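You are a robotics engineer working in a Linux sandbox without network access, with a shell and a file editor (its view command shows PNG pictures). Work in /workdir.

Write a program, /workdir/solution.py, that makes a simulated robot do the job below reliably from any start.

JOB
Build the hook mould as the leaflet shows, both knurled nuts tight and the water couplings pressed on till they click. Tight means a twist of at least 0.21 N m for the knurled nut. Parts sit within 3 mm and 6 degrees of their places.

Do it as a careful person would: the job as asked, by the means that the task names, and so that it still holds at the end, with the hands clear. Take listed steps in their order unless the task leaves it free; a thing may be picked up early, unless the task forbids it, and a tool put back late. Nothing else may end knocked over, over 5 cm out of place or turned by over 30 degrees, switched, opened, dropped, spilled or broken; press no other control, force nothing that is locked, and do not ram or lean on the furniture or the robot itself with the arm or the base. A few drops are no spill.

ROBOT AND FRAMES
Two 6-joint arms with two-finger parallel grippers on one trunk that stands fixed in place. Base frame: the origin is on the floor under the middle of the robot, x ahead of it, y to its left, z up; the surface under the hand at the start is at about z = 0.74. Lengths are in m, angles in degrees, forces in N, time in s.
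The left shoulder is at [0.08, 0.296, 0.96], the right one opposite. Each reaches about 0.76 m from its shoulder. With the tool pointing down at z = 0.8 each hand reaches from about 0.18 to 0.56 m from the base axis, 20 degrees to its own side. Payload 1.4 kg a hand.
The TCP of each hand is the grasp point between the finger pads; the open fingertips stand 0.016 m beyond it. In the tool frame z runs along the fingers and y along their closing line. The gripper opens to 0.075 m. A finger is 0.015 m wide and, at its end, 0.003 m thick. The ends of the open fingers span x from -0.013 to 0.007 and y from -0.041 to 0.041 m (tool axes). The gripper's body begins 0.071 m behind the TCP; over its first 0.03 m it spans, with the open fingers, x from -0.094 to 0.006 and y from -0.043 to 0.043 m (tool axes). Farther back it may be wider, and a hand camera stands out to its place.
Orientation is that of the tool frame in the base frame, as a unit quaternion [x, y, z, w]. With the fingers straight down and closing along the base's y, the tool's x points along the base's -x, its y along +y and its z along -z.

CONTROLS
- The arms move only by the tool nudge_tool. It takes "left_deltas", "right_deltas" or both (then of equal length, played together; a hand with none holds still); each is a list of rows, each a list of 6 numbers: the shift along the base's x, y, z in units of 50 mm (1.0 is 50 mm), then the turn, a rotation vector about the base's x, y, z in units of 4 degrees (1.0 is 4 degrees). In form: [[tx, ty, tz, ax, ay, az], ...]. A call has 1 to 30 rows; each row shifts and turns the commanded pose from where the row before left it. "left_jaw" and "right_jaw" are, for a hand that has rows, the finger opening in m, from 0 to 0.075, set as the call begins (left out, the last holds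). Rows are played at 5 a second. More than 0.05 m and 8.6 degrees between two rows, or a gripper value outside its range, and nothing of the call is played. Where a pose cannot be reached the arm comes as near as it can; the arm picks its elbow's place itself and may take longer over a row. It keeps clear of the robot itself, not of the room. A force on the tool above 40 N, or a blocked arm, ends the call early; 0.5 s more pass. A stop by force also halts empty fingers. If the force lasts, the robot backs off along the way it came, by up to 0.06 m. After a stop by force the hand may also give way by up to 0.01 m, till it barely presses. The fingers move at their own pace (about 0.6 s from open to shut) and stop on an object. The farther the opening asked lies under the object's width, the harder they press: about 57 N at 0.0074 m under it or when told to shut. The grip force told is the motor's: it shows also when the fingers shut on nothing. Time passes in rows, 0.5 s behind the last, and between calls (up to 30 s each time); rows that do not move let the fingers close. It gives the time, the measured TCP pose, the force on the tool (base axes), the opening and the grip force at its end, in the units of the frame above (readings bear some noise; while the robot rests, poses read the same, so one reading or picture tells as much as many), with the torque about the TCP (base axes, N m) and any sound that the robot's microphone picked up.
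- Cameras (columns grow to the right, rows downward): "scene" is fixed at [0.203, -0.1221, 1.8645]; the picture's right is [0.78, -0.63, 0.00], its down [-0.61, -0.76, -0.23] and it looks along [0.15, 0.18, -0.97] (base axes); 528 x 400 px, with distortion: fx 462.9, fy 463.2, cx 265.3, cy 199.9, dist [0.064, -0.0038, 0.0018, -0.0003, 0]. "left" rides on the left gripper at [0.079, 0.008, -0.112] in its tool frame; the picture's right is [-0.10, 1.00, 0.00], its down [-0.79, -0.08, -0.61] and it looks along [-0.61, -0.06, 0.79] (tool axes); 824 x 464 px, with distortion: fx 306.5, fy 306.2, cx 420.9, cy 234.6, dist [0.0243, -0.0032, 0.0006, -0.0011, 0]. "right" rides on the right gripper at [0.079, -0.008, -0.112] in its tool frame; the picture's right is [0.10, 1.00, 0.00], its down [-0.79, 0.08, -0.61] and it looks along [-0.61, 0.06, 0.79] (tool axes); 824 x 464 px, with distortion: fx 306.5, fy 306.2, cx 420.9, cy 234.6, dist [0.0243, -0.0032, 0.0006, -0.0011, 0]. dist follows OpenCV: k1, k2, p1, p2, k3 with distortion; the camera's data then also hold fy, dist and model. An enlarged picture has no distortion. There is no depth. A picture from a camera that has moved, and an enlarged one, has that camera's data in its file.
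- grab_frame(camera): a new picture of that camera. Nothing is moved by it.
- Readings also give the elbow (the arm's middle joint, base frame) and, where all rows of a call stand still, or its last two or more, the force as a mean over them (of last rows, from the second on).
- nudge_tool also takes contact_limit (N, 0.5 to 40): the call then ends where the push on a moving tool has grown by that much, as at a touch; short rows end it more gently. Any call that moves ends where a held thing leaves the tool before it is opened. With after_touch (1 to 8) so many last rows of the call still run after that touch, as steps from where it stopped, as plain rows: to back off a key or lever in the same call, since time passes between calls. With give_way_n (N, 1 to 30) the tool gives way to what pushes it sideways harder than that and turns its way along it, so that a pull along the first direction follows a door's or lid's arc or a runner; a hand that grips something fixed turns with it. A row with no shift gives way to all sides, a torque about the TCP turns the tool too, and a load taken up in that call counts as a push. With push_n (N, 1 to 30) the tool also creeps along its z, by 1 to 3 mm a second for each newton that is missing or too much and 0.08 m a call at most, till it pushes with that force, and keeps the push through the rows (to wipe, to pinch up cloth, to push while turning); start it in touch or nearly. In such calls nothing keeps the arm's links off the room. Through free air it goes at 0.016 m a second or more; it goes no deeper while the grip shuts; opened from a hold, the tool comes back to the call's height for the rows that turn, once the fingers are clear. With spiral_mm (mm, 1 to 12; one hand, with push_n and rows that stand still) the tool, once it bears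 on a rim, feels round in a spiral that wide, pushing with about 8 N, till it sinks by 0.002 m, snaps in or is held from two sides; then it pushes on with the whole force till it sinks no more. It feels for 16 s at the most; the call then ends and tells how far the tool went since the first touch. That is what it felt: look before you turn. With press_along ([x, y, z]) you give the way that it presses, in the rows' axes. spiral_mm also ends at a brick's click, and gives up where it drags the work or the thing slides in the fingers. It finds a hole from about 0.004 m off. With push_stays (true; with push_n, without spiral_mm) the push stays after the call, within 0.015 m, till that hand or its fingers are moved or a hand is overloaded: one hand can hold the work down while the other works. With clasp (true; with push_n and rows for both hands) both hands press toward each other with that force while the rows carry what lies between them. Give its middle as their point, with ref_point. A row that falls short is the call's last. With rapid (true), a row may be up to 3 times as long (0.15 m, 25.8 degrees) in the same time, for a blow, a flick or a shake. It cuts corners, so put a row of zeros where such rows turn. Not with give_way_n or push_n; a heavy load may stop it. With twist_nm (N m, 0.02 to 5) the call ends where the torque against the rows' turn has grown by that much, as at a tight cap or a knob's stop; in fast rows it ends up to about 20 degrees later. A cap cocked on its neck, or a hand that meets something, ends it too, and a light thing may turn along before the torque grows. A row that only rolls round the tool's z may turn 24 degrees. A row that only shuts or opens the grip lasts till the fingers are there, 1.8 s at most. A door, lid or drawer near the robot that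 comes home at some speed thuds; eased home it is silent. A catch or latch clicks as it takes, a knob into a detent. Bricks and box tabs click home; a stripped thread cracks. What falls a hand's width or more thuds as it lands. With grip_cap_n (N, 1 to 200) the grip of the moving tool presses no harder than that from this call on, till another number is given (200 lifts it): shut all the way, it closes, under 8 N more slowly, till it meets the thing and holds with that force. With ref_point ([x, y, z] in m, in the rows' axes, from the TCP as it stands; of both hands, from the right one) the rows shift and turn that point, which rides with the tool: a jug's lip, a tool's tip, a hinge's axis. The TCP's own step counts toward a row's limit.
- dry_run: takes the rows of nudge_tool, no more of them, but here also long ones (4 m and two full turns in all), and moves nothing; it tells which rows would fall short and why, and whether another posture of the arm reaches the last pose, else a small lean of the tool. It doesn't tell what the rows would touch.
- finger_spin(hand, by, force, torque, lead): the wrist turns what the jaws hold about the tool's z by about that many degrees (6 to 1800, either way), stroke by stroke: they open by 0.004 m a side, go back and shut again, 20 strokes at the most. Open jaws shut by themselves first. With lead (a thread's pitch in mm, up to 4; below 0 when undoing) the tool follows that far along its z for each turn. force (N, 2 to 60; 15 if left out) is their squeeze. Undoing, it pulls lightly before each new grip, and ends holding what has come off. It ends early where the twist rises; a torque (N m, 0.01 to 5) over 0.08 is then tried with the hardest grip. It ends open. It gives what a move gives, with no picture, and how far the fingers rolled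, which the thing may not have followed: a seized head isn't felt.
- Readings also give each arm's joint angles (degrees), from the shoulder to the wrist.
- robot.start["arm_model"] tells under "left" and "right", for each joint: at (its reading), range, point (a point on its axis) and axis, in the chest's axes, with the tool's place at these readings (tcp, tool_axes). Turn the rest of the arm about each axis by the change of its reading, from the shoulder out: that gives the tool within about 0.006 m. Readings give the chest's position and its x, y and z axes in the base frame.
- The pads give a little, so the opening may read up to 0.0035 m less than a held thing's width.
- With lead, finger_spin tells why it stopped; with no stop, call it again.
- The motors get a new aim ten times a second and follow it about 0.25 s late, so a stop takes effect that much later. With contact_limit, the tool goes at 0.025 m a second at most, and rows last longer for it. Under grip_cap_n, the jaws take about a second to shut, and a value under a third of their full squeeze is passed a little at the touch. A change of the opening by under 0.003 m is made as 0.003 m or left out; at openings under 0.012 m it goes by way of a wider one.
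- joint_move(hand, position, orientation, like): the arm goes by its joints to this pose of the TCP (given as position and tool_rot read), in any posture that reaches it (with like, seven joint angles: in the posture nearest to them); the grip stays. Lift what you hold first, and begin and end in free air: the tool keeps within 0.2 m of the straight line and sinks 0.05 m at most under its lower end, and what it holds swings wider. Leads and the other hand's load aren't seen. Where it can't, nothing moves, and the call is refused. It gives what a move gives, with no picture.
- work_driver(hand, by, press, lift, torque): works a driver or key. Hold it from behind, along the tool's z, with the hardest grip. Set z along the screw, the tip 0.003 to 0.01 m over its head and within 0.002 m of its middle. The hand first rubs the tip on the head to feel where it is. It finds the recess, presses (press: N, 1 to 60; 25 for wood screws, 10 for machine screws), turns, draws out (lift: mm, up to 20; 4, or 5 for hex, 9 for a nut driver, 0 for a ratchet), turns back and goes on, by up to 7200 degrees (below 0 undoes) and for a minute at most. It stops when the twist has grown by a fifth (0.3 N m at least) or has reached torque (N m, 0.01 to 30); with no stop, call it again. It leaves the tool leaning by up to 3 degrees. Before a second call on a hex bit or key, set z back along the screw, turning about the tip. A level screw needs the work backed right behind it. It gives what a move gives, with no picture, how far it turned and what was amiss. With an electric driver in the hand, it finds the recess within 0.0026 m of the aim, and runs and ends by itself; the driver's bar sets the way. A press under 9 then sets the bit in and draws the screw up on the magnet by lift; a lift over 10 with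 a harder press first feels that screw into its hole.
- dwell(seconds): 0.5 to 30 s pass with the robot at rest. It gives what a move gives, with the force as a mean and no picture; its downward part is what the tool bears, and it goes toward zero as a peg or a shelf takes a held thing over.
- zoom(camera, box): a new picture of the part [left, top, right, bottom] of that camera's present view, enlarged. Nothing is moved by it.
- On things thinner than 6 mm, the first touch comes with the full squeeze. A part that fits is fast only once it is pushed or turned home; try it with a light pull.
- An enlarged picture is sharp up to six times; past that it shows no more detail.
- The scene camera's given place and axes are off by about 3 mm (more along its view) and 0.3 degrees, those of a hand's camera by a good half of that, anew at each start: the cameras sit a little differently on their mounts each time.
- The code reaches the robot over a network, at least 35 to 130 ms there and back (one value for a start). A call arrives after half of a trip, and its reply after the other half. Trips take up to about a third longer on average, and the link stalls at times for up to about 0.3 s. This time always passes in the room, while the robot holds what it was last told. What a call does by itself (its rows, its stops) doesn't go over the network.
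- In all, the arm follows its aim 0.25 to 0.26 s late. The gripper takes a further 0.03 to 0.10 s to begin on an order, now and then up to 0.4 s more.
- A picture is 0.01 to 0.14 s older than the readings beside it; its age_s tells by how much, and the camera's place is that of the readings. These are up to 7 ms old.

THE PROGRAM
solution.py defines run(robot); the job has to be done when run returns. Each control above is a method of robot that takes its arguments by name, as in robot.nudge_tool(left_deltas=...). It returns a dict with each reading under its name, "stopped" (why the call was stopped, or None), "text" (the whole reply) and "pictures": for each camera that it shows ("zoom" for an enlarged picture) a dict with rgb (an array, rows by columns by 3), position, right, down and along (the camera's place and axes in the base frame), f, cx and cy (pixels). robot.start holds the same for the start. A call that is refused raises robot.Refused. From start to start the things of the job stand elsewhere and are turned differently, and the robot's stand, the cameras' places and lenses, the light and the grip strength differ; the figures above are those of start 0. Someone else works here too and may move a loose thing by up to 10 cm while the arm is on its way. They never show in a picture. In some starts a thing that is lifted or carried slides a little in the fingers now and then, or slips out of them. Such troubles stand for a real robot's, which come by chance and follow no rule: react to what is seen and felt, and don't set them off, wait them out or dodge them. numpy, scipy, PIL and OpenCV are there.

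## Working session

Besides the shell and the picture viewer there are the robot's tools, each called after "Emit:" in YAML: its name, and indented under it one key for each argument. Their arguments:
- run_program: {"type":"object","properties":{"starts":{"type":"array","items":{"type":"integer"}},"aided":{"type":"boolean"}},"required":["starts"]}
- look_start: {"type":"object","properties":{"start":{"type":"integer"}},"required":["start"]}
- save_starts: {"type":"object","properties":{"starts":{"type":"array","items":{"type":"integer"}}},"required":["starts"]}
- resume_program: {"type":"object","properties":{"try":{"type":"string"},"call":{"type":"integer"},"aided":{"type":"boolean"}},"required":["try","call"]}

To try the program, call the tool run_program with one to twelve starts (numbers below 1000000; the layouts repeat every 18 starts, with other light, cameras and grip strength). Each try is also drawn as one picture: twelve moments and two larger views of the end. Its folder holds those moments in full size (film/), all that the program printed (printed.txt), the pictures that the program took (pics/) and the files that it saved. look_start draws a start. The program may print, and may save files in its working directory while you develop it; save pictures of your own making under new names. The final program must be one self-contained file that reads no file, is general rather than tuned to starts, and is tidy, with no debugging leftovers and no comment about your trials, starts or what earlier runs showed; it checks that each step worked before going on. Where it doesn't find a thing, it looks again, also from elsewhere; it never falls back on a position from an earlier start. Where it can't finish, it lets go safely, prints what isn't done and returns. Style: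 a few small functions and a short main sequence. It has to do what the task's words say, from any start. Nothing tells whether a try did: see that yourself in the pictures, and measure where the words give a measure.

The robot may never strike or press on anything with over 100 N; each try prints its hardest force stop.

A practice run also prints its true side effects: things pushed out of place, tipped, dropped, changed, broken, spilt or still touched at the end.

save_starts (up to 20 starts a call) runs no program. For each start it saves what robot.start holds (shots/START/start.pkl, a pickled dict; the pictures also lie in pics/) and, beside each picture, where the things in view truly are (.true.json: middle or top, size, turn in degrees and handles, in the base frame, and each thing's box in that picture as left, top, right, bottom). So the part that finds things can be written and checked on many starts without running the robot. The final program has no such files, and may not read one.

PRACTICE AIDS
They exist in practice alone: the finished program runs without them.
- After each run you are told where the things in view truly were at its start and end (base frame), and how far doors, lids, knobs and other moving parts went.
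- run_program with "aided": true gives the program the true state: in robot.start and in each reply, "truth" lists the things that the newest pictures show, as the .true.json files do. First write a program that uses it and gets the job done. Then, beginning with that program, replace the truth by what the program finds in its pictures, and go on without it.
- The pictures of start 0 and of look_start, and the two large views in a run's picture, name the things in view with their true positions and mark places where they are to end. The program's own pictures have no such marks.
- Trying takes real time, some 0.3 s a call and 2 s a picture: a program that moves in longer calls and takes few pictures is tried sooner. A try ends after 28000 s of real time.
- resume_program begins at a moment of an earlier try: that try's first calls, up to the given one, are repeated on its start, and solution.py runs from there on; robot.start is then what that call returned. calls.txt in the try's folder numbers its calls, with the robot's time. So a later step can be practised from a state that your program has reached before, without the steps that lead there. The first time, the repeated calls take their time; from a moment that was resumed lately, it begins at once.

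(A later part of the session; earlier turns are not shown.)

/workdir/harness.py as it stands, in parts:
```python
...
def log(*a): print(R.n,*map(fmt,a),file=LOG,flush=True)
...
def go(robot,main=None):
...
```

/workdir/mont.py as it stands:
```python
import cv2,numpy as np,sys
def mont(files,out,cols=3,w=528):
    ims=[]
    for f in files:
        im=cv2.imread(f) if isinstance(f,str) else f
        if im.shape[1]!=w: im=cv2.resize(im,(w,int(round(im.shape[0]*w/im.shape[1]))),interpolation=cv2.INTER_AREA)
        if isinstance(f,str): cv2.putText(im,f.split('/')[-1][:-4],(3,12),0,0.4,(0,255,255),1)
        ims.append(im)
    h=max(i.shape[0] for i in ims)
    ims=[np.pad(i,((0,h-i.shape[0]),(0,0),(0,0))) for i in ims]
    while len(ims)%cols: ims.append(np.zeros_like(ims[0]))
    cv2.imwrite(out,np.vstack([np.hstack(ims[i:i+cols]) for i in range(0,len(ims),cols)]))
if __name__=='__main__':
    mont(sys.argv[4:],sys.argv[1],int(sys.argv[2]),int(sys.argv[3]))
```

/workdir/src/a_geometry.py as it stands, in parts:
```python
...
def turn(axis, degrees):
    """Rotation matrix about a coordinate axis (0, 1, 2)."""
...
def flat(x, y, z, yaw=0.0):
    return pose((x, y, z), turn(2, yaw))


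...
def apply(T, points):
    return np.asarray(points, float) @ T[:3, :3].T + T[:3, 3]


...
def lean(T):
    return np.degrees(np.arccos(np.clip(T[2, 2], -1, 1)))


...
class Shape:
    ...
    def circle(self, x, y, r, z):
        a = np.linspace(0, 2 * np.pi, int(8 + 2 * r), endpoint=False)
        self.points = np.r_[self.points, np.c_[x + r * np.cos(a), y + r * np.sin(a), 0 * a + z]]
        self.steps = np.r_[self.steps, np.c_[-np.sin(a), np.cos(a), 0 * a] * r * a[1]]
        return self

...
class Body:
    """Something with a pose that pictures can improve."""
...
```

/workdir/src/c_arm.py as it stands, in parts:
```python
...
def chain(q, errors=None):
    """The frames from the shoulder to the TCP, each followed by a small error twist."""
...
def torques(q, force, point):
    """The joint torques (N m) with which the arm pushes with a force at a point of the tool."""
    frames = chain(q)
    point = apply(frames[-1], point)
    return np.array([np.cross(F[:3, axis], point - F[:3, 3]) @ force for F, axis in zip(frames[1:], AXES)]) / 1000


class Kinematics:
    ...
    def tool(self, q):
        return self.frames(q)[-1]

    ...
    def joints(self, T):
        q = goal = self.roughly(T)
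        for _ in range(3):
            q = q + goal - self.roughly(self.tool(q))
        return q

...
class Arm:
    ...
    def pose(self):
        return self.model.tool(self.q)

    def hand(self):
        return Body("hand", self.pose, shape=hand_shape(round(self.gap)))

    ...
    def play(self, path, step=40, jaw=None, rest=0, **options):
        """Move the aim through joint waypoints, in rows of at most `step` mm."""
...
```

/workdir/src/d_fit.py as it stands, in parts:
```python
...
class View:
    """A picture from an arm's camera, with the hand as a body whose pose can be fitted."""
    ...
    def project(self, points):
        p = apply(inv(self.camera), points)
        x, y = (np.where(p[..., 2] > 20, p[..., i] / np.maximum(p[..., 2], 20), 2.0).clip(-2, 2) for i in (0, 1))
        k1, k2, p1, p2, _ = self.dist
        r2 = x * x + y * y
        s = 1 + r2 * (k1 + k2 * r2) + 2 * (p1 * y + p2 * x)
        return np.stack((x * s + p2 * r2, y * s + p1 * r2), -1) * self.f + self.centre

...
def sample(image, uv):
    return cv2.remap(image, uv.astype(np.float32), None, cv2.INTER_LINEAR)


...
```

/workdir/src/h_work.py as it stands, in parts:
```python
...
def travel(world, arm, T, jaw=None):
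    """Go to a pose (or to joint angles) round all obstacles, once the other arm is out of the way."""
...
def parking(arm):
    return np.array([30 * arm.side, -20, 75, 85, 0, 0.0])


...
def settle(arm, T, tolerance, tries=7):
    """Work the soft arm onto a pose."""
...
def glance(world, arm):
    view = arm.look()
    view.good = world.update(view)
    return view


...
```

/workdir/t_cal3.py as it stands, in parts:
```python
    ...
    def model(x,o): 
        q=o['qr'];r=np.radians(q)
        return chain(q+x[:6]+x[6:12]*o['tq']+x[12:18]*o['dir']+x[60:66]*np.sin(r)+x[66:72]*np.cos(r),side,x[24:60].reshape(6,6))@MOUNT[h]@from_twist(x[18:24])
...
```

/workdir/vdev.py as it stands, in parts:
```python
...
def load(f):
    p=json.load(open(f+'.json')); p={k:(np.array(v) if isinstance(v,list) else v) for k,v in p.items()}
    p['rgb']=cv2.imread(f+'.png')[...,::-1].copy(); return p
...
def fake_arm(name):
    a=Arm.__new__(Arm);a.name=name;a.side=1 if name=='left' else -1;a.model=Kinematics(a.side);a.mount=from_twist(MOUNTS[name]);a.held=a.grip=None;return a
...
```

```bash
cd /workdir; grep -v look runs/020_start0/log.txt | cut -c1-330; python3 mont.py tmp/z.png 2 824 runs/020_start0/z_a.png runs/020_start0/z_b.png runs/020_start0/z_c.png runs/020_start0/zo_c.png
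```

```text
466 resume runs/018_start0/w_466.pkl
469   ! zoom None 4.09 times; it has an f, cx and cy of its own
469 [('eje', 410, 90, 783, 90.0, 0), ('poc', 410, 90, 794, -90.0, 0), ('cav', 410, 61, 808, -89.0, 3), ('cav', 410, 159, 806, 89.0, 1), ('cav', 410, 119, 805, 90.0, 0), ('cav', 410, 21, 807, -90.0, 1), ('run', 408, 90, 807, 90.0, 8)]
472   ! zoom None 4.09 times; it has an f, cx and cy of its own
478 press -29 3 (1.3 1.9) (3.3 -0.8 -0.5) [('eje', 410, 90, 783, 90.0, 0), ('poc', 410, 90, 794, -90.0, 0), ('cav', 410, 61, 808, -89.0, 3), ('cav', 410, 159, 806, 89.0, 1), ('cav', 410, 119, 805, 90.0, 0), ('cav', 410, 21, 807, -90.0, 1), ('run', 408, 90, 807, 90.0, 8)]
480 press -29 -5 (0.8 1.1) (-0.2 1.2 3.9) [('eje', 410, 90, 783, 90.0, 0), ('poc', 410, 90, 794, -90.0, 0), ('cav', 410, 61, 808, -89.0, 3), ('cav', 410, 159, 806, 89.0, 1), ('cav', 410, 119, 805, 90.0, 0), ('cav', 410, 21, 807, -90.0, 1), ('run', 408, 90, 807, 90.0, 8)]
482 press -29 -12 (0.7 1.1) (0.9 -0.3 8.4) [('eje', 410, 90, 783, 90.0, 0), ('poc', 410, 90, 794, -90.0, 0), ('cav', 410, 61, 808, -89.0, 3), ('cav', 410, 159, 806, 89.0, 1), ('cav', 410, 119, 805, 90.0, 0), ('cav', 410, 21, 807, -90.0, 1), ('run', 408, 90, 807, 90.0, 8)]
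484 press -29 -20 (0.6 0.3) (0.9 0.6 10.6) [('eje', 410, 90, 783, 90.0, 0), ('poc', 410, 90, 794, -90.0, 0), ('cav', 410, 61, 808, -89.0, 3), ('cav', 410, 159, 806, 89.0, 1), ('cav', 410, 119, 804, 90.0, 0), ('cav', 410, 21, 807, -90.0, 1), ('run', 408, 90, 807, 90.0, 8)]
485   lag (-0.0 4.6 1.9 -5.3 -0.5 0.2) (-25.5 42.6 81.3 56.6 -1.9 -28.7)
486 press -29 -30 (0.6 0.3) (2.4 0.3 15.3) [('eje', 410, 90, 783, 90.0, 0), ('poc', 410, 90, 794, -90.0, 0), ('cav', 410, 61, 808, -89.0, 3), ('cav', 410, 159, 806, 89.0, 1), ('cav', 410, 119, 804, 90.0, 0), ('cav', 410, 21, 807, -90.0, 1), ('run', 408, 90, 807, 90.0, 8)]
495 press -69 3 (0.8 3.3) (0.1 -0.1 -0.1) [('eje', 410, 90, 783, 90.0, 0), ('poc', 410, 90, 794, -90.0, 0), ('cav', 410, 61, 808, -89.0, 3), ('cav', 410, 159, 806, 89.0, 1), ('cav', 410, 119, 804, 90.0, 0), ('cav', 410, 21, 807, -90.0, 1), ('run', 408, 90, 807, 90.0, 8)]
497 press -69 -5 (0.7 2.2) (-0.9 -0.6 3.2) [('eje', 410, 90, 783, 90.0, 0), ('poc', 410, 90, 794, -90.0, 0), ('cav', 410, 61, 808, -89.0, 3), ('cav', 410, 159, 806, 89.0, 1), ('cav', 410, 119, 804, 90.0, 0), ('cav', 410, 21, 807, -90.0, 1), ('run', 408, 90, 807, 90.0, 8)]
499 press -69 -12 (0.8 2.0) (0.1 -0.3 8.0) [('eje', 410, 90, 783, 90.0, 0), ('poc', 410, 90, 794, -90.0, 0), ('cav', 410, 61, 808, -89.0, 3), ('cav', 410, 159, 806, 89.0, 0), ('cav', 410, 119, 804, 90.0, 0), ('cav', 410, 21, 807, -90.0, 1), ('run', 408, 90, 807, 90.0, 8)]
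501 press -69 -20 (1.1 0.8) (-0.4 0.4 11.1) [('eje', 410, 90, 783, 90.0, 0), ('poc', 410, 90, 794, -90.0, 0), ('cav', 410, 61, 808, -89.0, 3), ('cav', 410, 159, 805, 89.0, 1), ('cav', 410, 119, 804, 90.0, 0), ('cav', 410, 21, 807, -90.0, 1), ('run', 408, 90, 807, 90.0, 8)]
502   lag (0.2 5.0 1.5 -5.1 -0.7 0.4) (-20.1 39.0 87.6 53.4 -1.5 -23.8)
503 press -69 -30 (0.9 0.3) (1.4 -0.1 16.1) [('eje', 410, 90, 783, 90.0, 0), ('poc', 410, 90, 794, -90.0, 0), ('cav', 410, 61, 808, -89.0, 3), ('cav', 410, 159, 804, 89.0, 0), ('cav', 410, 119, 804, 90.0, 0), ('cav', 410, 21, 807, -90.0, 1), ('run', 408, 90, 807, 90.0, 8)]
508   ! zoom None 4.12 times; it has an f, cx and cy of its own
508 [('eje', 410, 90, 783, 90.0, 0), ('poc', 410, 90, 794, -90.0, 0), ('cav', 410, 61, 808, -89.0, 3), ('cav', 410, 159, 804, 89.0, 0), ('cav', 410, 119, 804, 90.0, 0), ('cav', 410, 21, 807, -90.0, 1), ('run', 408, 90, 807, 90.0, 8)]
508 END cpu 7.79
```

View /workdir/tmp/z.png

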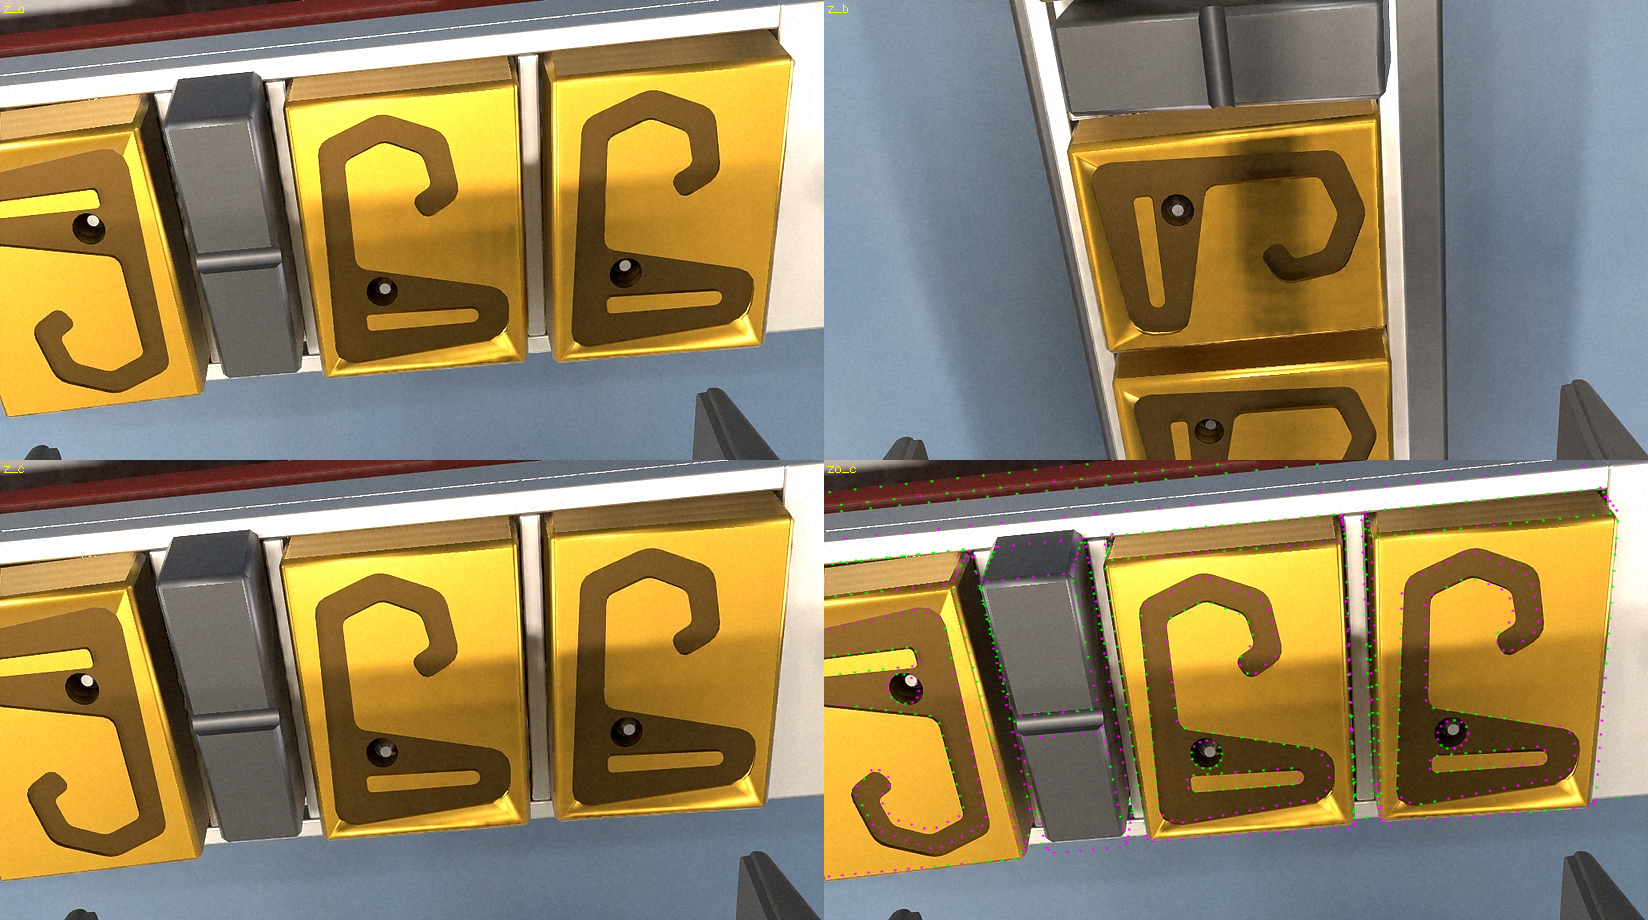

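```bash
cd /workdir
cat > t_rect.py <<'EOF'
from vdev import *
def zview(f):
    d=pickle.load(open(f,'rb'));a=fake_arm('left');a.q=parking(a);a.gap=75;v=View(d['pic'],a);v.hand.pose=d['camera']@inv(a.mount);return v,[Body(k,T) for k,T in d['bodies']]
def rect(v,T,z,hx,hy,s=14):
    X,Y=np.meshgrid(np.arange(-hx*s,hx*s)/s,-np.arange(-hy*s,hy*s)/s);return sample(v.rgb[...,::-1].copy(),v.project(apply(T,np.dstack((X,Y,0*X+z)))))
def grid(im,hx,hy,s=14):
    im=im.copy()
    for x in range(-hx+hx%2,hx,2):
        for y in range(-hy+hy%2,hy,2): cv2.circle(im,((x+hx)*s,(hy-y)*s),2 if x%10==0 and y%10==0 else 1,(255,0,0) if x%10==0 or y%10==0 else (255,255,255),-1)
    return im
if __name__=='__main__':
    v,B=zview('runs/020_start0/z_c.pkl');P=next(b for b in B if b.kind=='pocket plate');ims=[]
    for x in(-29,-69):
        im=rect(v,P.pose@flat(x,0,10,180),16,21,27);ims.append(grid(im,21,27))
        g=cv2.GaussianBlur(im[...,2],(0,0),1);m=np.uint8(g<150);m[:40]=m[-40:]=m[:,:45]=m[:,-45:]=0
        C,h=cv2.findContours(m,cv2.RETR_CCOMP,cv2.CHAIN_APPROX_NONE)
        for c in C:
            if cv2.contourArea(c)>5000: p=cv2.approxPolyDP(c,2.5,True)[:,0]/14;print(np.c_[p[:,0]-21,27-p[:,1]].round(1).tolist())
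    v,B=zview('runs/020_start0/z_b.pkl');P=next(b for b in B if b.kind=='pocket plate');ims.append(grid(rect(v,P.pose@flat(-29,0,10,180),17,21,27),21,27))
    cv2.imwrite('tmp/z.png',np.hstack(ims))
EOF
python3 t_rect.py
cat > t_stiff.py <<'EOF'
from vdev import *
A=[];B=[]
for r in ('020_start0','019_start0'):
  for n,name,aim,q,f,m,h in pickle.load(open(f'runs/{r}/ft.pkl','rb')):
    fr=chain(q);tau=torques(q,np.array(f),(0,0,0))+np.array([F[:3,a]@np.array(m) for F,a in zip(fr[1:],AXES)])
    A.append(np.radians(aim-q));B.append(-tau)
A=np.array(A);B=np.array(B)
for j in range(6):
    k=np.polyfit(A[:,j],B[:,j],1);print(j,k,np.std(B[:,j]-np.polyval(k,A[:,j])),np.degrees(A[:,j].std()))
EOF
python3 t_stiff.py
```

```text
[[-2.5, 20.5], [-4.2, 20.4], [-3.5, 20.3], [-4.1, 19.9], [-4.5, 20.4], [-6.3, 19.7], [-6.1, 19.6], [-6.2, 19.1], [-5.9, 18.9], [-6.8, 18.6], [-7.2, 19.2], [-6.5, 19.6], [-7.9, 19.1], [-8.5, 18.4], [-7.7, 18.5], [-8.1, 18.2], [-7.9, 17.8], [-8.5, 17.6], [-9.1, 17.9], [-8.9, 18.1], [-9.1, 18.5], [-8.4, 18.9], [-11.6, 17.8], [-12.4, 17.3], [-13.3, 16.1], [-15.1, -16.9], [-14.8, -19.4], [-13.9, -20.3], [-13.8, -20.8], [-15.0, -21.2], [-14.8, -21.9], [-12.1, -21.2], [11.4, -19.1], [13.1, -18.1], [14.1, -17.0], [14.4, -17.0], [14.1, -17.6], [14.6, -17.4], [14.9, -15.9], [15.1, -12.6], [14.4, -10.0], [14.9, -10.3], [14.8, -10.8], [15.1, -11.5], [15.4, -11.1], [15.1, -10.4], [16.0, -11.1], [16.4, -11.0], [16.6, -9.9], [16.5, -1.1], [15.5, -1.1], [15.2, -1.4], [14.7, -1.1], [13.6, -1.2], [12.6, -1.6], [11.9, -1.4], [11.4, -2.1], [10.6, -1.7], [9.7, -2.1], [9.1, -1.6], [8.7, -1.8], [7.6, -1.7], [6.5, -2.6], [6.5, -2.3], [5.8, -2.6], [5.4, -2.3], [5.0, -2.5], [5.2, -2.9], [5.6, -2.5], [5.9, -2.9], [6.4, -2.7], [6.6, -3.1], [7.6, -3.0], [7.7, -3.4], [7.9, -3.2], [8.2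, -3.4], [8.6, -4.1], [8.1, -4.1], [8.1, -4.4], [8.6, -4.3], [8.9, -4.9], [8.6, -5.6], [9.3, -5.1], [9.6, -5.2], [9.6, -5.8], [9.1, -5.7], [9.0, -6.3], [8.1, -7.2], [8.4, -7.9], [10.0, -7.6], [10.3, -8.0], [10.9, -8.1], [10.7, -8.5], [7.5, -7.9], [7.0, -7.6], [7.0, -6.6], [6.9, -7.1], [6.5, -7.1], [6.6, -7.5], [5.2, -7.1], [5.4, -6.6], [3.9, -7.0], [-8.3, -4.1], [-9.6, -2.9], [-9.8, -0.6], [-9.7, 13.1], [-9.1, 14.2], [-4.2, 16.2], [-2.8, 16.4], [2.2, 14.1], [3.1, 12.6], [3.6, 9.2], [3.1, 8.4], [1.5, 7.6], [0.8, 6.6], [0.9, 5.6], [2.1, 4.1], [3.4, 4.0], [5.7, 5.2], [7.2, 6.4], [7.7, 7.5], [7.7, 8.9], [6.7, 14.9], [5.8, 16.9], [4.6, 17.7]]
[[-9.1, -13.0], [-8.5, -12.3], [8.7, -12.9], [9.6, -13.4], [9.7, -14.2], [9.6, -14.7], [8.6, -15.3], [-8.6, -15.2], [-9.1, -14.8]]
[[-17.2, 24.1], [-17.8, 23.1], [-17.8, -24.1], [17.7, -24.1], [17.7, 4.3], [17.6, -1.1], [17.4, -1.2], [17.1, 1.7], [16.9, -2.9], [17.2, -3.5], [17.0, -11.4], [17.3, -22.7], [17.1, -23.5], [16.4, -23.7], [14.4, -23.6], [14.5, -23.3], [16.1, -23.3], [14.6, -23.1], [12.8, -23.3], [12.7, -23.7], [10.8, -23.6], [10.9, -23.4], [12.5, -23.5], [12.6, -23.3], [10.6, -23.1], [8.2, -23.4], [4.4, -23.2], [5.1, -23.5], [6.4, -23.3], [6.8, -23.6], [6.5, -23.8], [4.1, -23.7], [3.7, -23.5], [3.8, -23.2], [2.9, -23.3], [2.6, -23.6], [2.1, -23.6], [1.7, -23.3], [1.1, -23.7], [-0.2, -23.4], [0.1, -23.2], [-0.7, -23.2], [-0.3, -23.4], [-0.8, -23.8], [-4.9, -23.7], [-5.5, -23.2], [-6.1, -23.4], [-5.6, -23.7], [-6.8, -23.6], [-7.2, -23.3], [-9.6, -23.8], [-10.8, -23.3], [-12.4, -23.6], [-13.8, -23.4], [-17.3, -23.4], [-17.4, -18.6], [-17.2, -17.3], [-17.1, 4.8], [-17.5, 7.5], [-17.5, 23.0], [-16.6, 23.4], [-13.9, 23.5], [-13.4, 23.9], [-11.9, 23.5], [-9.5, 23.8], [-16.7, 23.9]]
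[[17.7, 0.8], [17.4, -0.2], [17.5, -8.4], [17.2, -11.6], [17.1, -21.9], [16.9, -23.7], [10.1, -23.6], [8.2, -24.0], [7.4, -23.6], [6.0, -23.8], [5.7, -23.5], [5.3, -23.6], [5.3, -23.9], [3.6, -23.6], [-1.1, -23.9], [-1.9, -23.6], [-2.0, -23.3], [-2.8, -23.3], [-2.1, -23.6], [-2.6, -23.9], [-3.9, -23.6], [-3.5, -23.3], [-14.0, -22.9], [-14.8, -22.9], [-16.1, -23.4], [-17.2, -23.3], [-17.6, -22.7], [-17.8, -21.7], [-17.8, -24.1], [12.6, -24.1], [12.0, -23.9], [13.9, -23.8], [14.3, -23.9], [14.0, -24.1], [17.7, -24.1]]
[[-1.9, 20.5], [-4.3, 20.3], [-10.9, 17.9], [-12.0, 17.3], [-12.7, 16.3], [-14.1, -0.5], [-14.4, -0.5], [-14.4, -0.1], [-14.8, 0.0], [-14.9, 0.8], [-15.2, 0.7], [-14.9, 0.0], [-15.1, -0.6], [-15.6, 0.1], [-16.1, -0.2], [-16.4, -8.8], [-16.1, -9.1], [-16.4, -10.2], [-16.1, -10.4], [-16.2, -11.7], [-15.8, -12.7], [-16.2, -12.9], [-15.9, -13.4], [-15.5, -12.6], [-14.8, -12.6], [-15.0, -13.4], [-15.4, -13.1], [-14.9, -13.9], [-15.0, -15.5], [-15.2, -15.1], [-15.4, -15.6], [-16.1, -16.0], [-16.1, -16.2], [-15.9, -15.9], [-15.0, -16.1], [-15.1, -18.6], [-14.7, -19.6], [-13.6, -20.4], [-13.4, -21.0], [-14.1, -21.6], [-15.3, -21.4], [-15.6, -21.9], [-11.3, -21.7], [-4.5, -22.1], [-0.4, -22.1], [0.0, -21.8], [0.0, -21.4], [-0.7, -20.9], [-1.5, -20.8], [-2.4, -21.1], [-2.6, -20.9], [-3.2, -20.9], [-3.1, -20.6], [11.4, -19.4], [13.9, -17.4], [14.8, -15.6], [14.9, -16.3], [14.4, -17.6], [14.6, -17.6], [15.0, -16.1], [15.2, -13.1], [15.0, -11.7], [13.7, -10.0], [12.2, -9.2], [2.8, -6.7], [2.9, -6.4], [2.6, -6.2], [2.1, -6.6], [0.6, -6.1], [1.0, -5.7], [1.6, -6.1], [1.4, -5.6], [0.2, -5.8], [0.0, -5.6], [1.0, -5.2], [0.8, -4.8], [0.3, -5.1], [0.1, -4.6], [-0.2, -5.0], [-0.4, -4.7], [-0.9, -4.9], [-1.0, -5.4], [-1.6, -4.9], [-1.0, -4.7], [-1.6, -4.1], [-0.8, -3.4], [-1.3, -3.1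], [-0.9, -2.7], [-1.4, -2.4], [-1.5, -1.8], [-1.9, -1.9], [-2.0, -2.6], [-2.6, -1.6], [-3.3, -1.9], [-3.7, -1.1], [-4.3, -1.0], [-4.6, -1.3], [-4.7, -1.1], [-7.9, -0.9], [-7.9, -0.6], [-9.4, -0.6], [-9.1, 2.1], [-8.8, 1.9], [-9.2, 2.4], [-9.2, 2.9], [-8.4, 2.5], [-8.4, 2.8], [-8.8, 2.9], [-9.2, 3.5], [-9.2, 12.6], [-9.0, 13.6], [-7.9, 14.6], [-3.6, 16.2], [-2.2, 16.3], [1.7, 14.6], [3.0, 13.7], [3.5, 12.6], [4.0, 9.1], [3.4, 8.3], [1.9, 7.4], [1.2, 6.5], [1.3, 5.6], [2.5, 3.9], [3.4, 3.7], [5.9, 4.9], [7.7, 6.4], [8.2, 7.4], [7.9, 11.0], [6.9, 16.0], [5.4, 17.5]]
[[-6.9, -13.5], [-6.3, -13.0], [-5.4, -13.0], [-5.0, -13.2], [-5.3, -13.9], [-4.6, -13.9], [-4.8, -13.5], [-4.3, -12.9], [-4.4, -12.6], [7.3, -12.9], [9.4, -13.2], [9.9, -13.8], [9.9, -14.5], [9.4, -15.4], [8.8, -15.5], [-6.5, -15.1], [-6.4, -14.8], [-6.8, -14.4], [-6.0, -14.4], [-5.3, -14.1], [-5.8, -14.1]]
[[-16.9, 24.1], [-16.8, 23.6], [-3.1, 23.5], [5.3, 22.8], [15.6, 23.2], [17.7, 23.1], [17.7, 23.5], [17.1, 24.1]]
0 [15.36  0.02] 0.27450117056914175 0.20031950255849154
1 [59.54 -0.72] 1.0959244243433106 1.6106676650810865
2 [31.43 -0.18] 1.0954477588368967 0.9404701115876677
3 [5.94 0.09] 0.3830351725524141 1.7058537355967025
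4 [4.52 0.03] 0.10474738056907137 0.4412756407865407
5 [ 1.08 -0.01] 0.058185390491406995 0.19658157623292674
```

View /workdir/tmp/z.png

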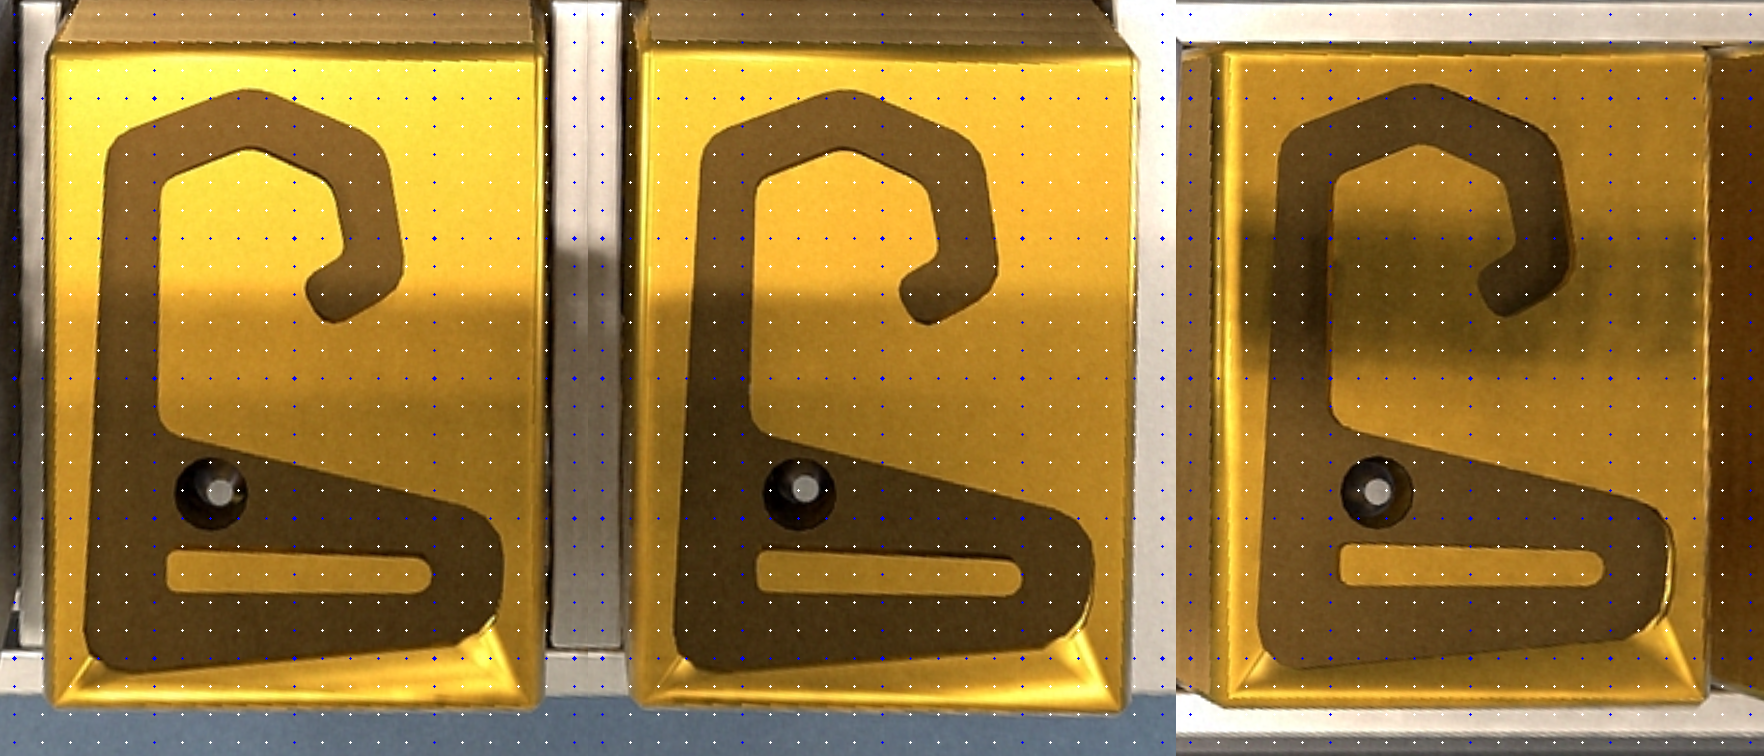

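```bash
cd /workdir; cat > t_stiff.py <<'EOF'
from vdev import *
def wrench_J(q):
    fr=chain(q);p=fr[-1][:3,3]
    return np.array([np.r_[np.cross(F[:3,a],p-F[:3,3])/1000,F[:3,a]] for F,a in zip(fr[1:],AXES)])
for r in ('020_start0','019_start0'):
  for n,name,aim,q,f,m,h in pickle.load(open(f'runs/{r}/ft.pkl','rb')):
    if np.abs(aim-q).max()>1.5 or n%9==0:
        print(n,'lag',aim-q,'tau',-wrench_J(q)@np.r_[f,m],'f',f,m)
EOF
python3 t_stiff.py | cut -c1-200; grep -n "left_joint\|left_" runs/020_start0/calls.txt | head -3; head -c 600 runs/020_start0/calls.txt
```

```text
470 lag [ 0.66  0.43  0.88 -1.51  0.58  0.41] tau [ 0.37 -0.03 -0.46 -0.4  -0.13 -0.07] f [-1.9, -0.1, 0.2] [0.01, -0.02, 0.01]
475 lag [-0.01  1.7  -0.25 -0.32 -0.38  0.47] tau [-0.17 -0.    0.36  0.37  0.03  0.04] f [1.4, -0.3, -0.5] [-0.04, 0.0, 0.02]
476 lag [-0.08  1.88 -0.57  0.02 -0.64  0.29] tau [-0.02  0.28  0.35  0.16  0.02  0.01] f [0.7, -0.3, 0.5] [0.02, -0.01, 0.0]
477 lag [ 0.02  1.63 -0.35 -0.31 -0.37  0.39] tau [-0.27  0.18  0.92  0.76  0.09 -0.02] f [3.3, -0.8, -0.5] [0.0, 0.07, -0.06]
479 lag [-0.05  2.03  0.47 -1.65 -0.48  0.24] tau [-0.37  1.36  0.52 -0.35  0.02 -0.07] f [-0.2, 1.2, 3.9] [-0.07, 0.05, -0.01]
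481 lag [-0.04  2.8   0.86 -2.62 -0.44  0.24] tau [-0.06  3.31  1.99 -0.08 -0.07  0.  ] f [0.9, -0.3, 8.4] [0.02, -0.05, 0.0]
483 lag [-0.02  3.47  1.48 -3.95 -0.47  0.26] tau [-0.4   4.02  2.23 -0.33  0.05 -0.02] f [0.9, 0.6, 10.6] [0.06, 0.0, 0.02]
485 lag [-0.04  4.61  1.92 -5.29 -0.52  0.23] tau [-0.53  5.92  3.58 -0.22 -0.03 -0.05] f [2.4, 0.3, 15.3] [0.03, 0.08, -0.02]
492 lag [ 0.33  1.69 -0.12 -0.66 -0.4   0.36] tau [-0.49  0.38  0.3   0.03  0.21 -0.06] f [0.8, 1.1, 1.0] [0.01, 0.02, -0.01]
493 lag [ 0.23  1.72 -0.35 -0.35 -0.46  0.37] tau [ 0.16  0.3   0.36  0.15 -0.09  0.03] f [0.6, -0.7, 0.6] [0.0, 0.02, 0.0]
494 lag [ 0.18  1.81 -0.53 -0.29 -0.64  0.35] tau [ 0.02 -0.02  0.03  0.04 -0.02  0.  ] f [0.1, -0.1, -0.1] [-0.01, 0.0, 0.0]
496 lag [ 0.23  2.58 -0.05 -1.22 -0.54  0.46] tau [ 0.35  1.09  0.42 -0.26 -0.19  0.01] f [-0.9, -0.6, 3.2] [-0.01, -0.02, -0.01]
498 lag [ 0.21  3.24  0.4  -2.34 -0.71  0.45] tau [ 0.11  2.84  1.55 -0.33 -0.12 -0.02] f [0.1, -0.3, 8.0] [0.04, 0.04, -0.02]
500 lag [ 0.23  4.01  0.88 -3.41 -0.69  0.6 ] tau [-0.07  3.92  1.97 -0.56 -0.06 -0.04] f [-0.4, 0.4, 11.1] [0.04, -0.02, -0.01]
502 lag [ 0.19  5.05  1.48 -5.07 -0.71  0.44] tau [-0.15  5.85  3.45 -0.42 -0.14 -0.02] f [1.4, -0.1, 16.1] [0.04, 0.09, -0.01]
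504 lag [ 0.06  0.83 -0.08 -0.37 -0.34 -0.06] tau [-0.05  0.33  0.17 -0.01  0.02  0.03] f [-0.1, 0.1, 0.8] [0.0, -0.06, 0.03]
506 lag [-0.06  1.57 -0.4  -0.35 -0.41 -0.06] tau [-0.16  0.01 -0.03 -0.06  0.08 -0.05] f [0.1, 0.5, 0.1] [0.01, 0.02, -0.03]
244 lag [ 0.28  2.22 -0.03 -1.51 -0.29  0.24] tau [ 0.29  0.17  0.24  0.05 -0.26  0.07] f [0.5, -1.5, 0.7] [0.01, 0.0, 0.01]
246 lag [ 0.16  2.58 -0.37 -1.67 -0.54  0.49] tau [ 0.13 -0.14 -0.61 -0.4  -0.08 -0.05] f [-1.6, -0.6, 0.8] [0.0, -0.03, -0.02]
247 lag [ 0.06  2.33 -0.28 -1.53 -0.6   0.29] tau [ 0.11 -0.18 -0.67 -0.47 -0.14  0.03] f [-1.6, -0.9, 0.9] [-0.01, 0.02, 0.05]
249 lag [-0.04  2.4  -0.19 -1.53 -0.64  0.45] tau [ 0.08  0.17  0.08 -0.05 -0.07  0.01] f [0.0, -0.4, 1.0] [0.01, 0.0, 0.0]
250 lag [ 0.14  2.03 -0.09 -1.64 -0.56  0.6 ] tau [ 0.08  0.01  0.33  0.24 -0.04 -0.02] f [1.0, -0.1, -0.9] [-0.02, 0.03, -0.05]
251 lag [ 0.12  2.18 -0.29 -1.24 -0.48  0.36] tau [ 0.02  0.12  0.28  0.12 -0.02  0.02] f [0.7, -0.1, 0.1] [0.01, 0.04, 0.0]
253 lag [ 0.32  1.61 -0.92 -0.2  -0.51  0.54] tau [-0.15 -0.62 -0.33  0.27  0.23 -0.06] f [0.1, 1.0, -4.1] [0.0, -0.05, -0.04]
257 lag [-0.28 -1.14  1.5  -1.51 -1.39 -0.  ] tau [-0.14 -0.27  0.9   1.07  0.02 -0.2 ] f [3.9, -2.2, -1.9] [-0.01, 0.06, -0.03]
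258 lag [-0.42 -1.34  1.42 -1.56 -1.44 -0.12] tau [ 0.16 -0.8   0.09  0.55 -0.13 -0.06] f [1.6, -1.6, -2.5] [0.04, 0.05, 0.01]
261 lag [-0.26 -0.92  1.35 -1.68 -1.32  0.11] tau [ 0.07 -0.99 -1.18 -0.61 -0.13  0.06] f [-2.2, 1.4, -1.6] [0.01, 0.04, -0.03]
262 lag [-0.16 -0.61  1.33 -1.68 -1.14  0.35] tau [ 0.03 -0.85 -0.42  0.11 -0.1  -0.02] f [0.1, -0.1, -2.2] [-0.02, 0.0, -0.02]
263 lag [-0.11 -0.42  1.44 -1.71 -0.98  0.37] tau [ 0.16 -0.77 -0.24  0.22 -0.12 -0.02] f [0.4, -0.7, -2.1] [0.01, 0.01, -0.01]
270 lag [-0.08 -0.39  1.12 -1.34 -1.37 -0.  ] tau [-0.27 -1.01 -0.72 -0.11 -0.    0.01] f [-0.2, 0.9, -2.3] [-0.01, 0.01, 0.0]
271 lag [-0.11 -0.55  1.35 -1.6  -1.36 -0.02] tau [-0.25 -0.71 -0.69 -0.26 -0.01  0.03] f [-0.7, 1.2, -1.4] [-0.04, 0.02, 0.0]
273 lag [-0.07 -0.87  1.42 -1.52 -1.25  0.03] tau [ 0.07 -0.4  -0.18  0.05 -0.07  0.03] f [0.0, -0.3, -1.0] [0.02, 0.01, 0.03]
274 lag [-0.03 -1.22  1.65 -1.73 -1.12  0.11] tau [ 0.25 -1.01 -0.3   0.31 -0.19 -0.04] f [0.5, -1.0, -2.8] [0.0, 0.02, -0.02]
279 lag [-0.06 -0.43  0.82 -1.12 -1.39  0.19] tau [-0.27 -0.72 -0.04  0.39  0.03 -0.08] f [1.6, -0.3, -2.2] [-0.01, 0.02, -0.01]
281 lag [ 0.1   0.45  0.76 -1.68 -1.01  0.27] tau [ 0.32  0.37  0.01 -0.22 -0.11  0.06] f [-1.1, -0.2, 1.2] [0.0, 0.02, 0.01]
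283 lag [-0.03  1.28  2.49 -4.6  -1.04  0.23] tau [ 0.01  2.39  1.12 -0.39  0.15  0.03] f [-0.4, 0.2, 6.4] [0.02, 0.14, 0.02]
285 lag [-0.09  2.78  2.29 -5.37 -0.96  0.45] tau [ 0.86  3.85  1.82 -0.6  -0.03  0.03] f [-1.9, -1.1, 10.3] [0.05, 0.18, -0.03]
287 lag [-0.02  3.76  3.02 -7.09 -0.75  0.49] tau [ 0.92  5.79  3.03 -0.57  0.05  0.05] f [-1.4, -1.7, 15.0] [0.03, 0.26, 0.01]
289 lag [ 0.28  5.36  3.69 -9.32 -0.11  0.62] tau [ 0.83  7.56  3.87 -0.82  0.29  0.02] f [-1.6, -1.3, 19.7] [0.06, 0.3, 0.0]
293 lag [ 0.38  0.69  1.08 -2.17 -0.89  0.39] tau [-0.11 -1.42 -1.64 -0.76 -0.07  0.11] f [-2.8, 2.3, -2.6] [-0.01, -0.04, -0.01]
294 lag [-0.12 -0.32  1.02 -1.69 -1.09  0.05] tau [-0.22 -1.62 -1.67 -0.67 -0.04  0.08] f [-2.4, 2.4, -3.2] [-0.02, -0.03, -0.02]
295 lag [-0.13  0.12  1.14 -1.77 -0.89  0.04] tau [-0.01 -0.15 -0.31 -0.23 -0.02 -0.  ] f [-0.7, 0.6, -0.1] [-0.01, 0.02, -0.03]
1 3.1 s nudge_tool
2 4.8 s nudge_tool
3 5.0 s grab_frame
4 7.5 s nudge_tool
5 7.6 s grab_frame
6 9.4 s nudge_tool
7 9.6 s grab_frame
8 12.5 s nudge_tool
9 12.6 s grab_frame
10 14.5 s nudge_tool
11 14.7 s grab_frame
12 17.6 s nudge_tool
13 17.7 s grab_frame
14 20.8 s nudge_tool
15 29.6 s nudge_tool
16 29.7 s grab_frame
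17 32.2 s nudge_tool
18 32.4 s grab_frame
19 34.1 s nudge_tool
20 34.2 s grab_frame
21 37.1 s nudge_tool
22 37.3 s grab_frame
23 39.2 s nudge_tool
24 39.3 s grab_frame
25 42.3 s nudge_tool
26 42.5 s grab_frame
27 45.6 s nudge_tool
28 54.6 s nudge_tool
29 54.7 s grab_frame
30 56.4
```

```bash
cd /workdir; cat > t_stiff.py <<'EOF'
from vdev import *
def wrench_J(q):
    fr=chain(q);p=fr[-1][:3,3]
    return np.array([np.r_[np.cross(F[:3,a],p-F[:3,3])/1000,F[:3,a]] for F,a in zip(fr[1:],AXES)])
F=pickle.load(open(f'runs/018_start0/ft.pkl','rb'))
import itertools
for (name,h),g in itertools.groupby(F,key=lambda r:(r[1],r[6])):
    g=list(g)
    if len(g)<5: continue
    g=g[2:-5] if h else g[2:]
    if not g: continue
    q=g[-1][3]
    print(g[0][0],name,h,'tilt',round(180-lean(chain(q)[-1])),'lag',np.mean([r[2]-r[3] for r in g],0),'f',np.mean([r[4] for r in g],0),'unit tau',torques(q,(0,0,1),(0,0,10))[1:5])
EOF
python3 t_stiff.py | cut -c1-200
```

```text
6 left None tilt 40 lag [-0.24  0.17 -0.24  0.25  0.01 -0.08] f [-0.94 -0.34 -0.96] unit tau [-0.21 -0.29 -0.13  0.  ]
19 right None tilt 40 lag [ 0.04  0.21 -0.09  0.02 -0.11 -0.09] f [-0.12  0.28  0.  ] unit tau [-0.2  -0.29 -0.13  0.  ]
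32 left None tilt 11 lag [-0.12  2.44  0.66 -2.62  0.48  0.38] f [0.14 0.06 0.91] unit tau [-0.38 -0.21 -0.    0.01]
43 left spacer tilt 10 lag [ 0.03  0.62  0.47 -0.86 -0.38  0.25] f [-0.62  0.14 -0.86] unit tau [-0.35 -0.22  0.    0.  ]
69 left None tilt 20 lag [ 0.17  1.32 -0.52  0.09 -0.66  0.3 ] f [ 0.25 -0.37  0.4 ] unit tau [-0.47 -0.27 -0.04 -0.01]
80 left spacer tilt 21 lag [ 0.09  0.52 -0.21 -0.29 -0.24  0.21] f [ 0.05 -0.26 -0.97] unit tau [-0.46 -0.27 -0.03 -0.01]
115 left None tilt 9 lag [ 0.    0.67  0.72 -1.12 -0.82  0.21] f [-0.03 -0.63  0.2 ] unit tau [-0.48 -0.24  0.   -0.01]
126 left ejector plate tilt 8 lag [-0.15 -0.66  1.34 -1.96 -0.79  0.03] f [-0.01  0.29 -2.28] unit tau [-0.39 -0.22  0.   -0.01]
148 left None tilt 2 lag [ 0.65  1.89 -0.33 -0.79  0.42  0.82] f [-0.14 -0.33  0.63] unit tau [-0.24 -0.14  0.01  0.04]
161 left spring tilt 2 lag [-0.46  0.5   1.39 -1.84 -1.06 -0.14] f [-1.27  1.62  0.12] unit tau [-0.36 -0.19  0.04 -0.04]
176 left None tilt 22 lag [-0.06  1.13 -0.38  0.07 -0.23 -0.03] f [ 0.8  -0.18 -0.2 ] unit tau [-0.49 -0.26 -0.03 -0.02]
186 left spring tilt 19 lag [-0.07  0.46  1.99 -2.56 -0.78  0.03] f [-0.16 -0.17  1.76] unit tau [-0.41 -0.24 -0.01  0.02]
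206 left None tilt 21 lag [ 0.14  2.27 -1.93  0.75 -0.59  0.21] f [ 0.38 -0.05  0.85] unit tau [-0.52 -0.28 -0.04 -0.01]
215 left pocket plate tilt 18 lag [-0.19 -0.81  0.63 -2.67 -0.24  0.09] f [ 0.05  0.48 -4.06] unit tau [-0.39 -0.24 -0.02  0.01]
239 left None tilt 2 lag [ 0.21  2.64 -0.11 -1.71 -0.52  0.58] f [-0.3  -0.15  0.57] unit tau [-0.18 -0.1   0.04  0.02]
248 left insert tilt 2 lag [-0.15 -0.54  1.26 -1.58 -1.31  0.08] f [ 0.13 -0.08 -1.99] unit tau [-0.4  -0.21  0.03 -0.04]
276 right None tilt 9 lag [-0.06  0.21 -0.12 -0.06 -0.1  -0.13] f [ 0.28  0.19 -0.28] unit tau [-0.23 -0.14  0.01 -0.  ]
290 right insert tilt 10 lag [-0.01 -0.58 -0.52  0.05  0.21 -0.12] f [-0.26 -0.07 -2.43] unit tau [-0.45 -0.24  0.01  0.  ]
327 left None tilt 28 lag [-0.21  1.26  0.61 -2.2  -0.67 -0.2 ] f [ 0.06  0.42 -0.18] unit tau [-0.3  -0.18 -0.03  0.04]
336 left insert tilt 29 lag [ 0.   -0.23  0.91 -2.4  -0.11  0.05] f [-0.14  0.13 -2.01] unit tau [-0.35 -0.24 -0.02  0.04]
377 left None tilt 51 lag [ 0.2   1.51 -1.94  1.5   0.14 -0.47] f [-0.06 -0.05  0.34] unit tau [-0.57 -0.33 -0.09 -0.09]
394 left insert tilt 48 lag [ 0.03 -0.02  0.53 -2.45  0.4  -0.22] f [-0.42 -0.08 -1.86] unit tau [-0.36 -0.24 -0.04  0.1 ]
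430 left None tilt 9 lag [-0.26  1.89  0.06 -1.38 -0.94 -0.15] f [-1.27  0.39  0.66] unit tau [-0.25 -0.15  0.   -0.  ]
442 left runner bar tilt 8 lag [-0.08  0.21  1.09 -2.06 -0.82  0.06] f [ 0.27 -0.17 -0.68] unit tau [-0.39 -0.23  0.   -0.02]
472 right None tilt 33 lag [ 0.11  0.27  0.32 -0.5  -0.45  0.01] f [-1.32  0.28  0.57] unit tau [-0.44 -0.23 -0.01 -0.06]
```

```bash
cd /workdir; cat > solution.py <<'EOF'
import sys
sys.path.insert(0,'/workdir')
import harness
from harness import *
K=np.radians([80,80,80,6,6,6])
def main(w):
    arm=w.arms[1]
    for tilt,xy in ((0,(350,-130)),(40,(600,-350))):
        H=lambda z:flat(*xy,TABLE+z)@pose(R=turn(1,180-tilt))@pose((0,0,-16))
        travel(w,arm,H(30),jaw=0);glance(w,arm);settle(arm,H(3),1);sag=arm.aim-arm.q
        arm.play([arm.model.joints(H(-3))+sag],step=8,rest=2);q0=arm.q;log('sag',sag,q0)
        for F in [(0,0,-3),(0,0,-6),(0,0,-12),(0,0,-20),(4,0,-20),(-4,0,-20),(0,4,-20),(0,-4,-20),(0,0,-20),(0,0,-10),(2,0,-10),(4,0,-10),(6,0,-10),(8,0,-10),(0,0,-10),(0,0,-2)]:
            arm.play([q0+sag+torques(q0,F,(0,0,16))/K],step=30,rest=8)
            log('F',F,'read',np.array(arm.reply['right_ft_force']),'dq',arm.q-q0,'tip',apply(arm.pose,(0,0,16))-apply(arm.model.tool(q0),(0,0,16)))
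        arm.play([arm.q+sag]);arm.play([arm.model.joints(H(70))])
def run(robot): harness.go(robot,main)
EOF
```

```text
(no output)
```

Emit:
resume_program:
  try: "018_start0"
  call: 466

```text
start 0: the program crashed; ended at 617 s after 40 calls; force stops 0; side effects: none; picture: runs/021_start0/film.png
truly, at the start (base frame, m): mould base middle [0.41, 0.09, 0.789], turned -90.0 degrees; spacer block middle [0.553, 0.272, 0.755], turned -82.0 degrees; return spring middle [0.323, 0.286, 0.75], turned 169.0 degrees; spacer block middle [0.257, -0.043, 0.755], turned -83.0 degrees; return spring middle [0.36, -0.1, 0.75], turned 154.0 degrees; ejector plate middle [0.536, 0.145, 0.767], turned 124.0 degrees; pocket plate middle [0.561, 0.487, 0.748], turned 45.0 degrees; cavity insert middle [0.254, 0.304, 0.748], turned 38.0 degrees; cavity insert middle [0.38, 0.305, 0.748], turned 118.0 degrees; cavity insert middle [0.423, -0.173, 0.748], turned -179.0 degrees; cavity insert middle [0.296, -0.221, 0.748], turned -155.0 degrees; runner bar middle [0.299, 0.178, 0.748], turned 143.0 degrees; cover plate middle [0.502, -0.186, 0.751], turned -91.0 degrees; sprue bush middle [0.239, 0.085, 0.755], turned 87.0 degrees; locating ring middle [0.375, -0.343, 0.745], turned -124.0 degrees; knurled nut middle [0.347, 0.475, 0.747], turned -21.0 degrees
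truly, at the end (base frame, m): mould base middle [0.41, 0.09, 0.789], turned -90.0 degrees; spacer block middle [0.41, -0.016, 0.771], turned -90.0 degrees; spacer block middle [0.409, 0.196, 0.771], turned -90.0 degrees; ejector plate middle [0.41, 0.09, 0.783], turned 90.0 degrees; pocket plate middle [0.41, 0.09, 0.794], turned -90.0 degrees; cavity insert middle [0.41, 0.061, 0.808], turned -89.0 degrees; cavity insert middle [0.41, 0.159, 0.806], turned 89.0 degrees; cavity insert middle [0.41, 0.119, 0.805], turned 90.0 degrees; cavity insert middle [0.41, 0.021, 0.807], turned -90.0 degrees; runner bar middle [0.408, 0.09, 0.807], turned 90.0 degrees; cover plate middle [0.502, -0.186, 0.751], turned -91.0 degrees; sprue bush middle [0.239, 0.085, 0.755], turned 87.0 degrees; locating ring middle [0.375, -0.343, 0.745], turned -124.0 degrees; knurled nut middle [0.347, 0.475, 0.747], turned -21.0 degrees; water coupling middle [0.47, 0.259, 0.749], turned 169.0 degrees; knurled nut middle [0.58, -0.123, 0.747], turned -83.0 degrees
Traceback (most recent call last):
  File "solution.py", line 16, in run
    def run(robot): harness.go(robot,main)
                    ~~~~~~~~~~^^^^^^^^^^^^
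  File "/workdir/harness.py", line 53, in go
    (main or vdev.assemble)(w)
    ~~~~~~~~~~~~~~~~~~~~~~~^^^
  File "solution.py", line 13, in main
    arm.play([q0+sag+torques(q0,F,(0,0,16))/K],step=30,rest=8)
    ~~~~~~~~^^^^^^^^^^^^^^^^^^^^^^^^^^^^^^^^^^^^^^^^^^^^^^^^^^
  File "/workdir/src/c_arm.py", line 158, in play
    raise Trouble(self.reply["stopped"])
vdev.Trouble: stopped in row 10 (right hand): the arm was blocked (hand on something outside); the commanded pose is now the measured one
```

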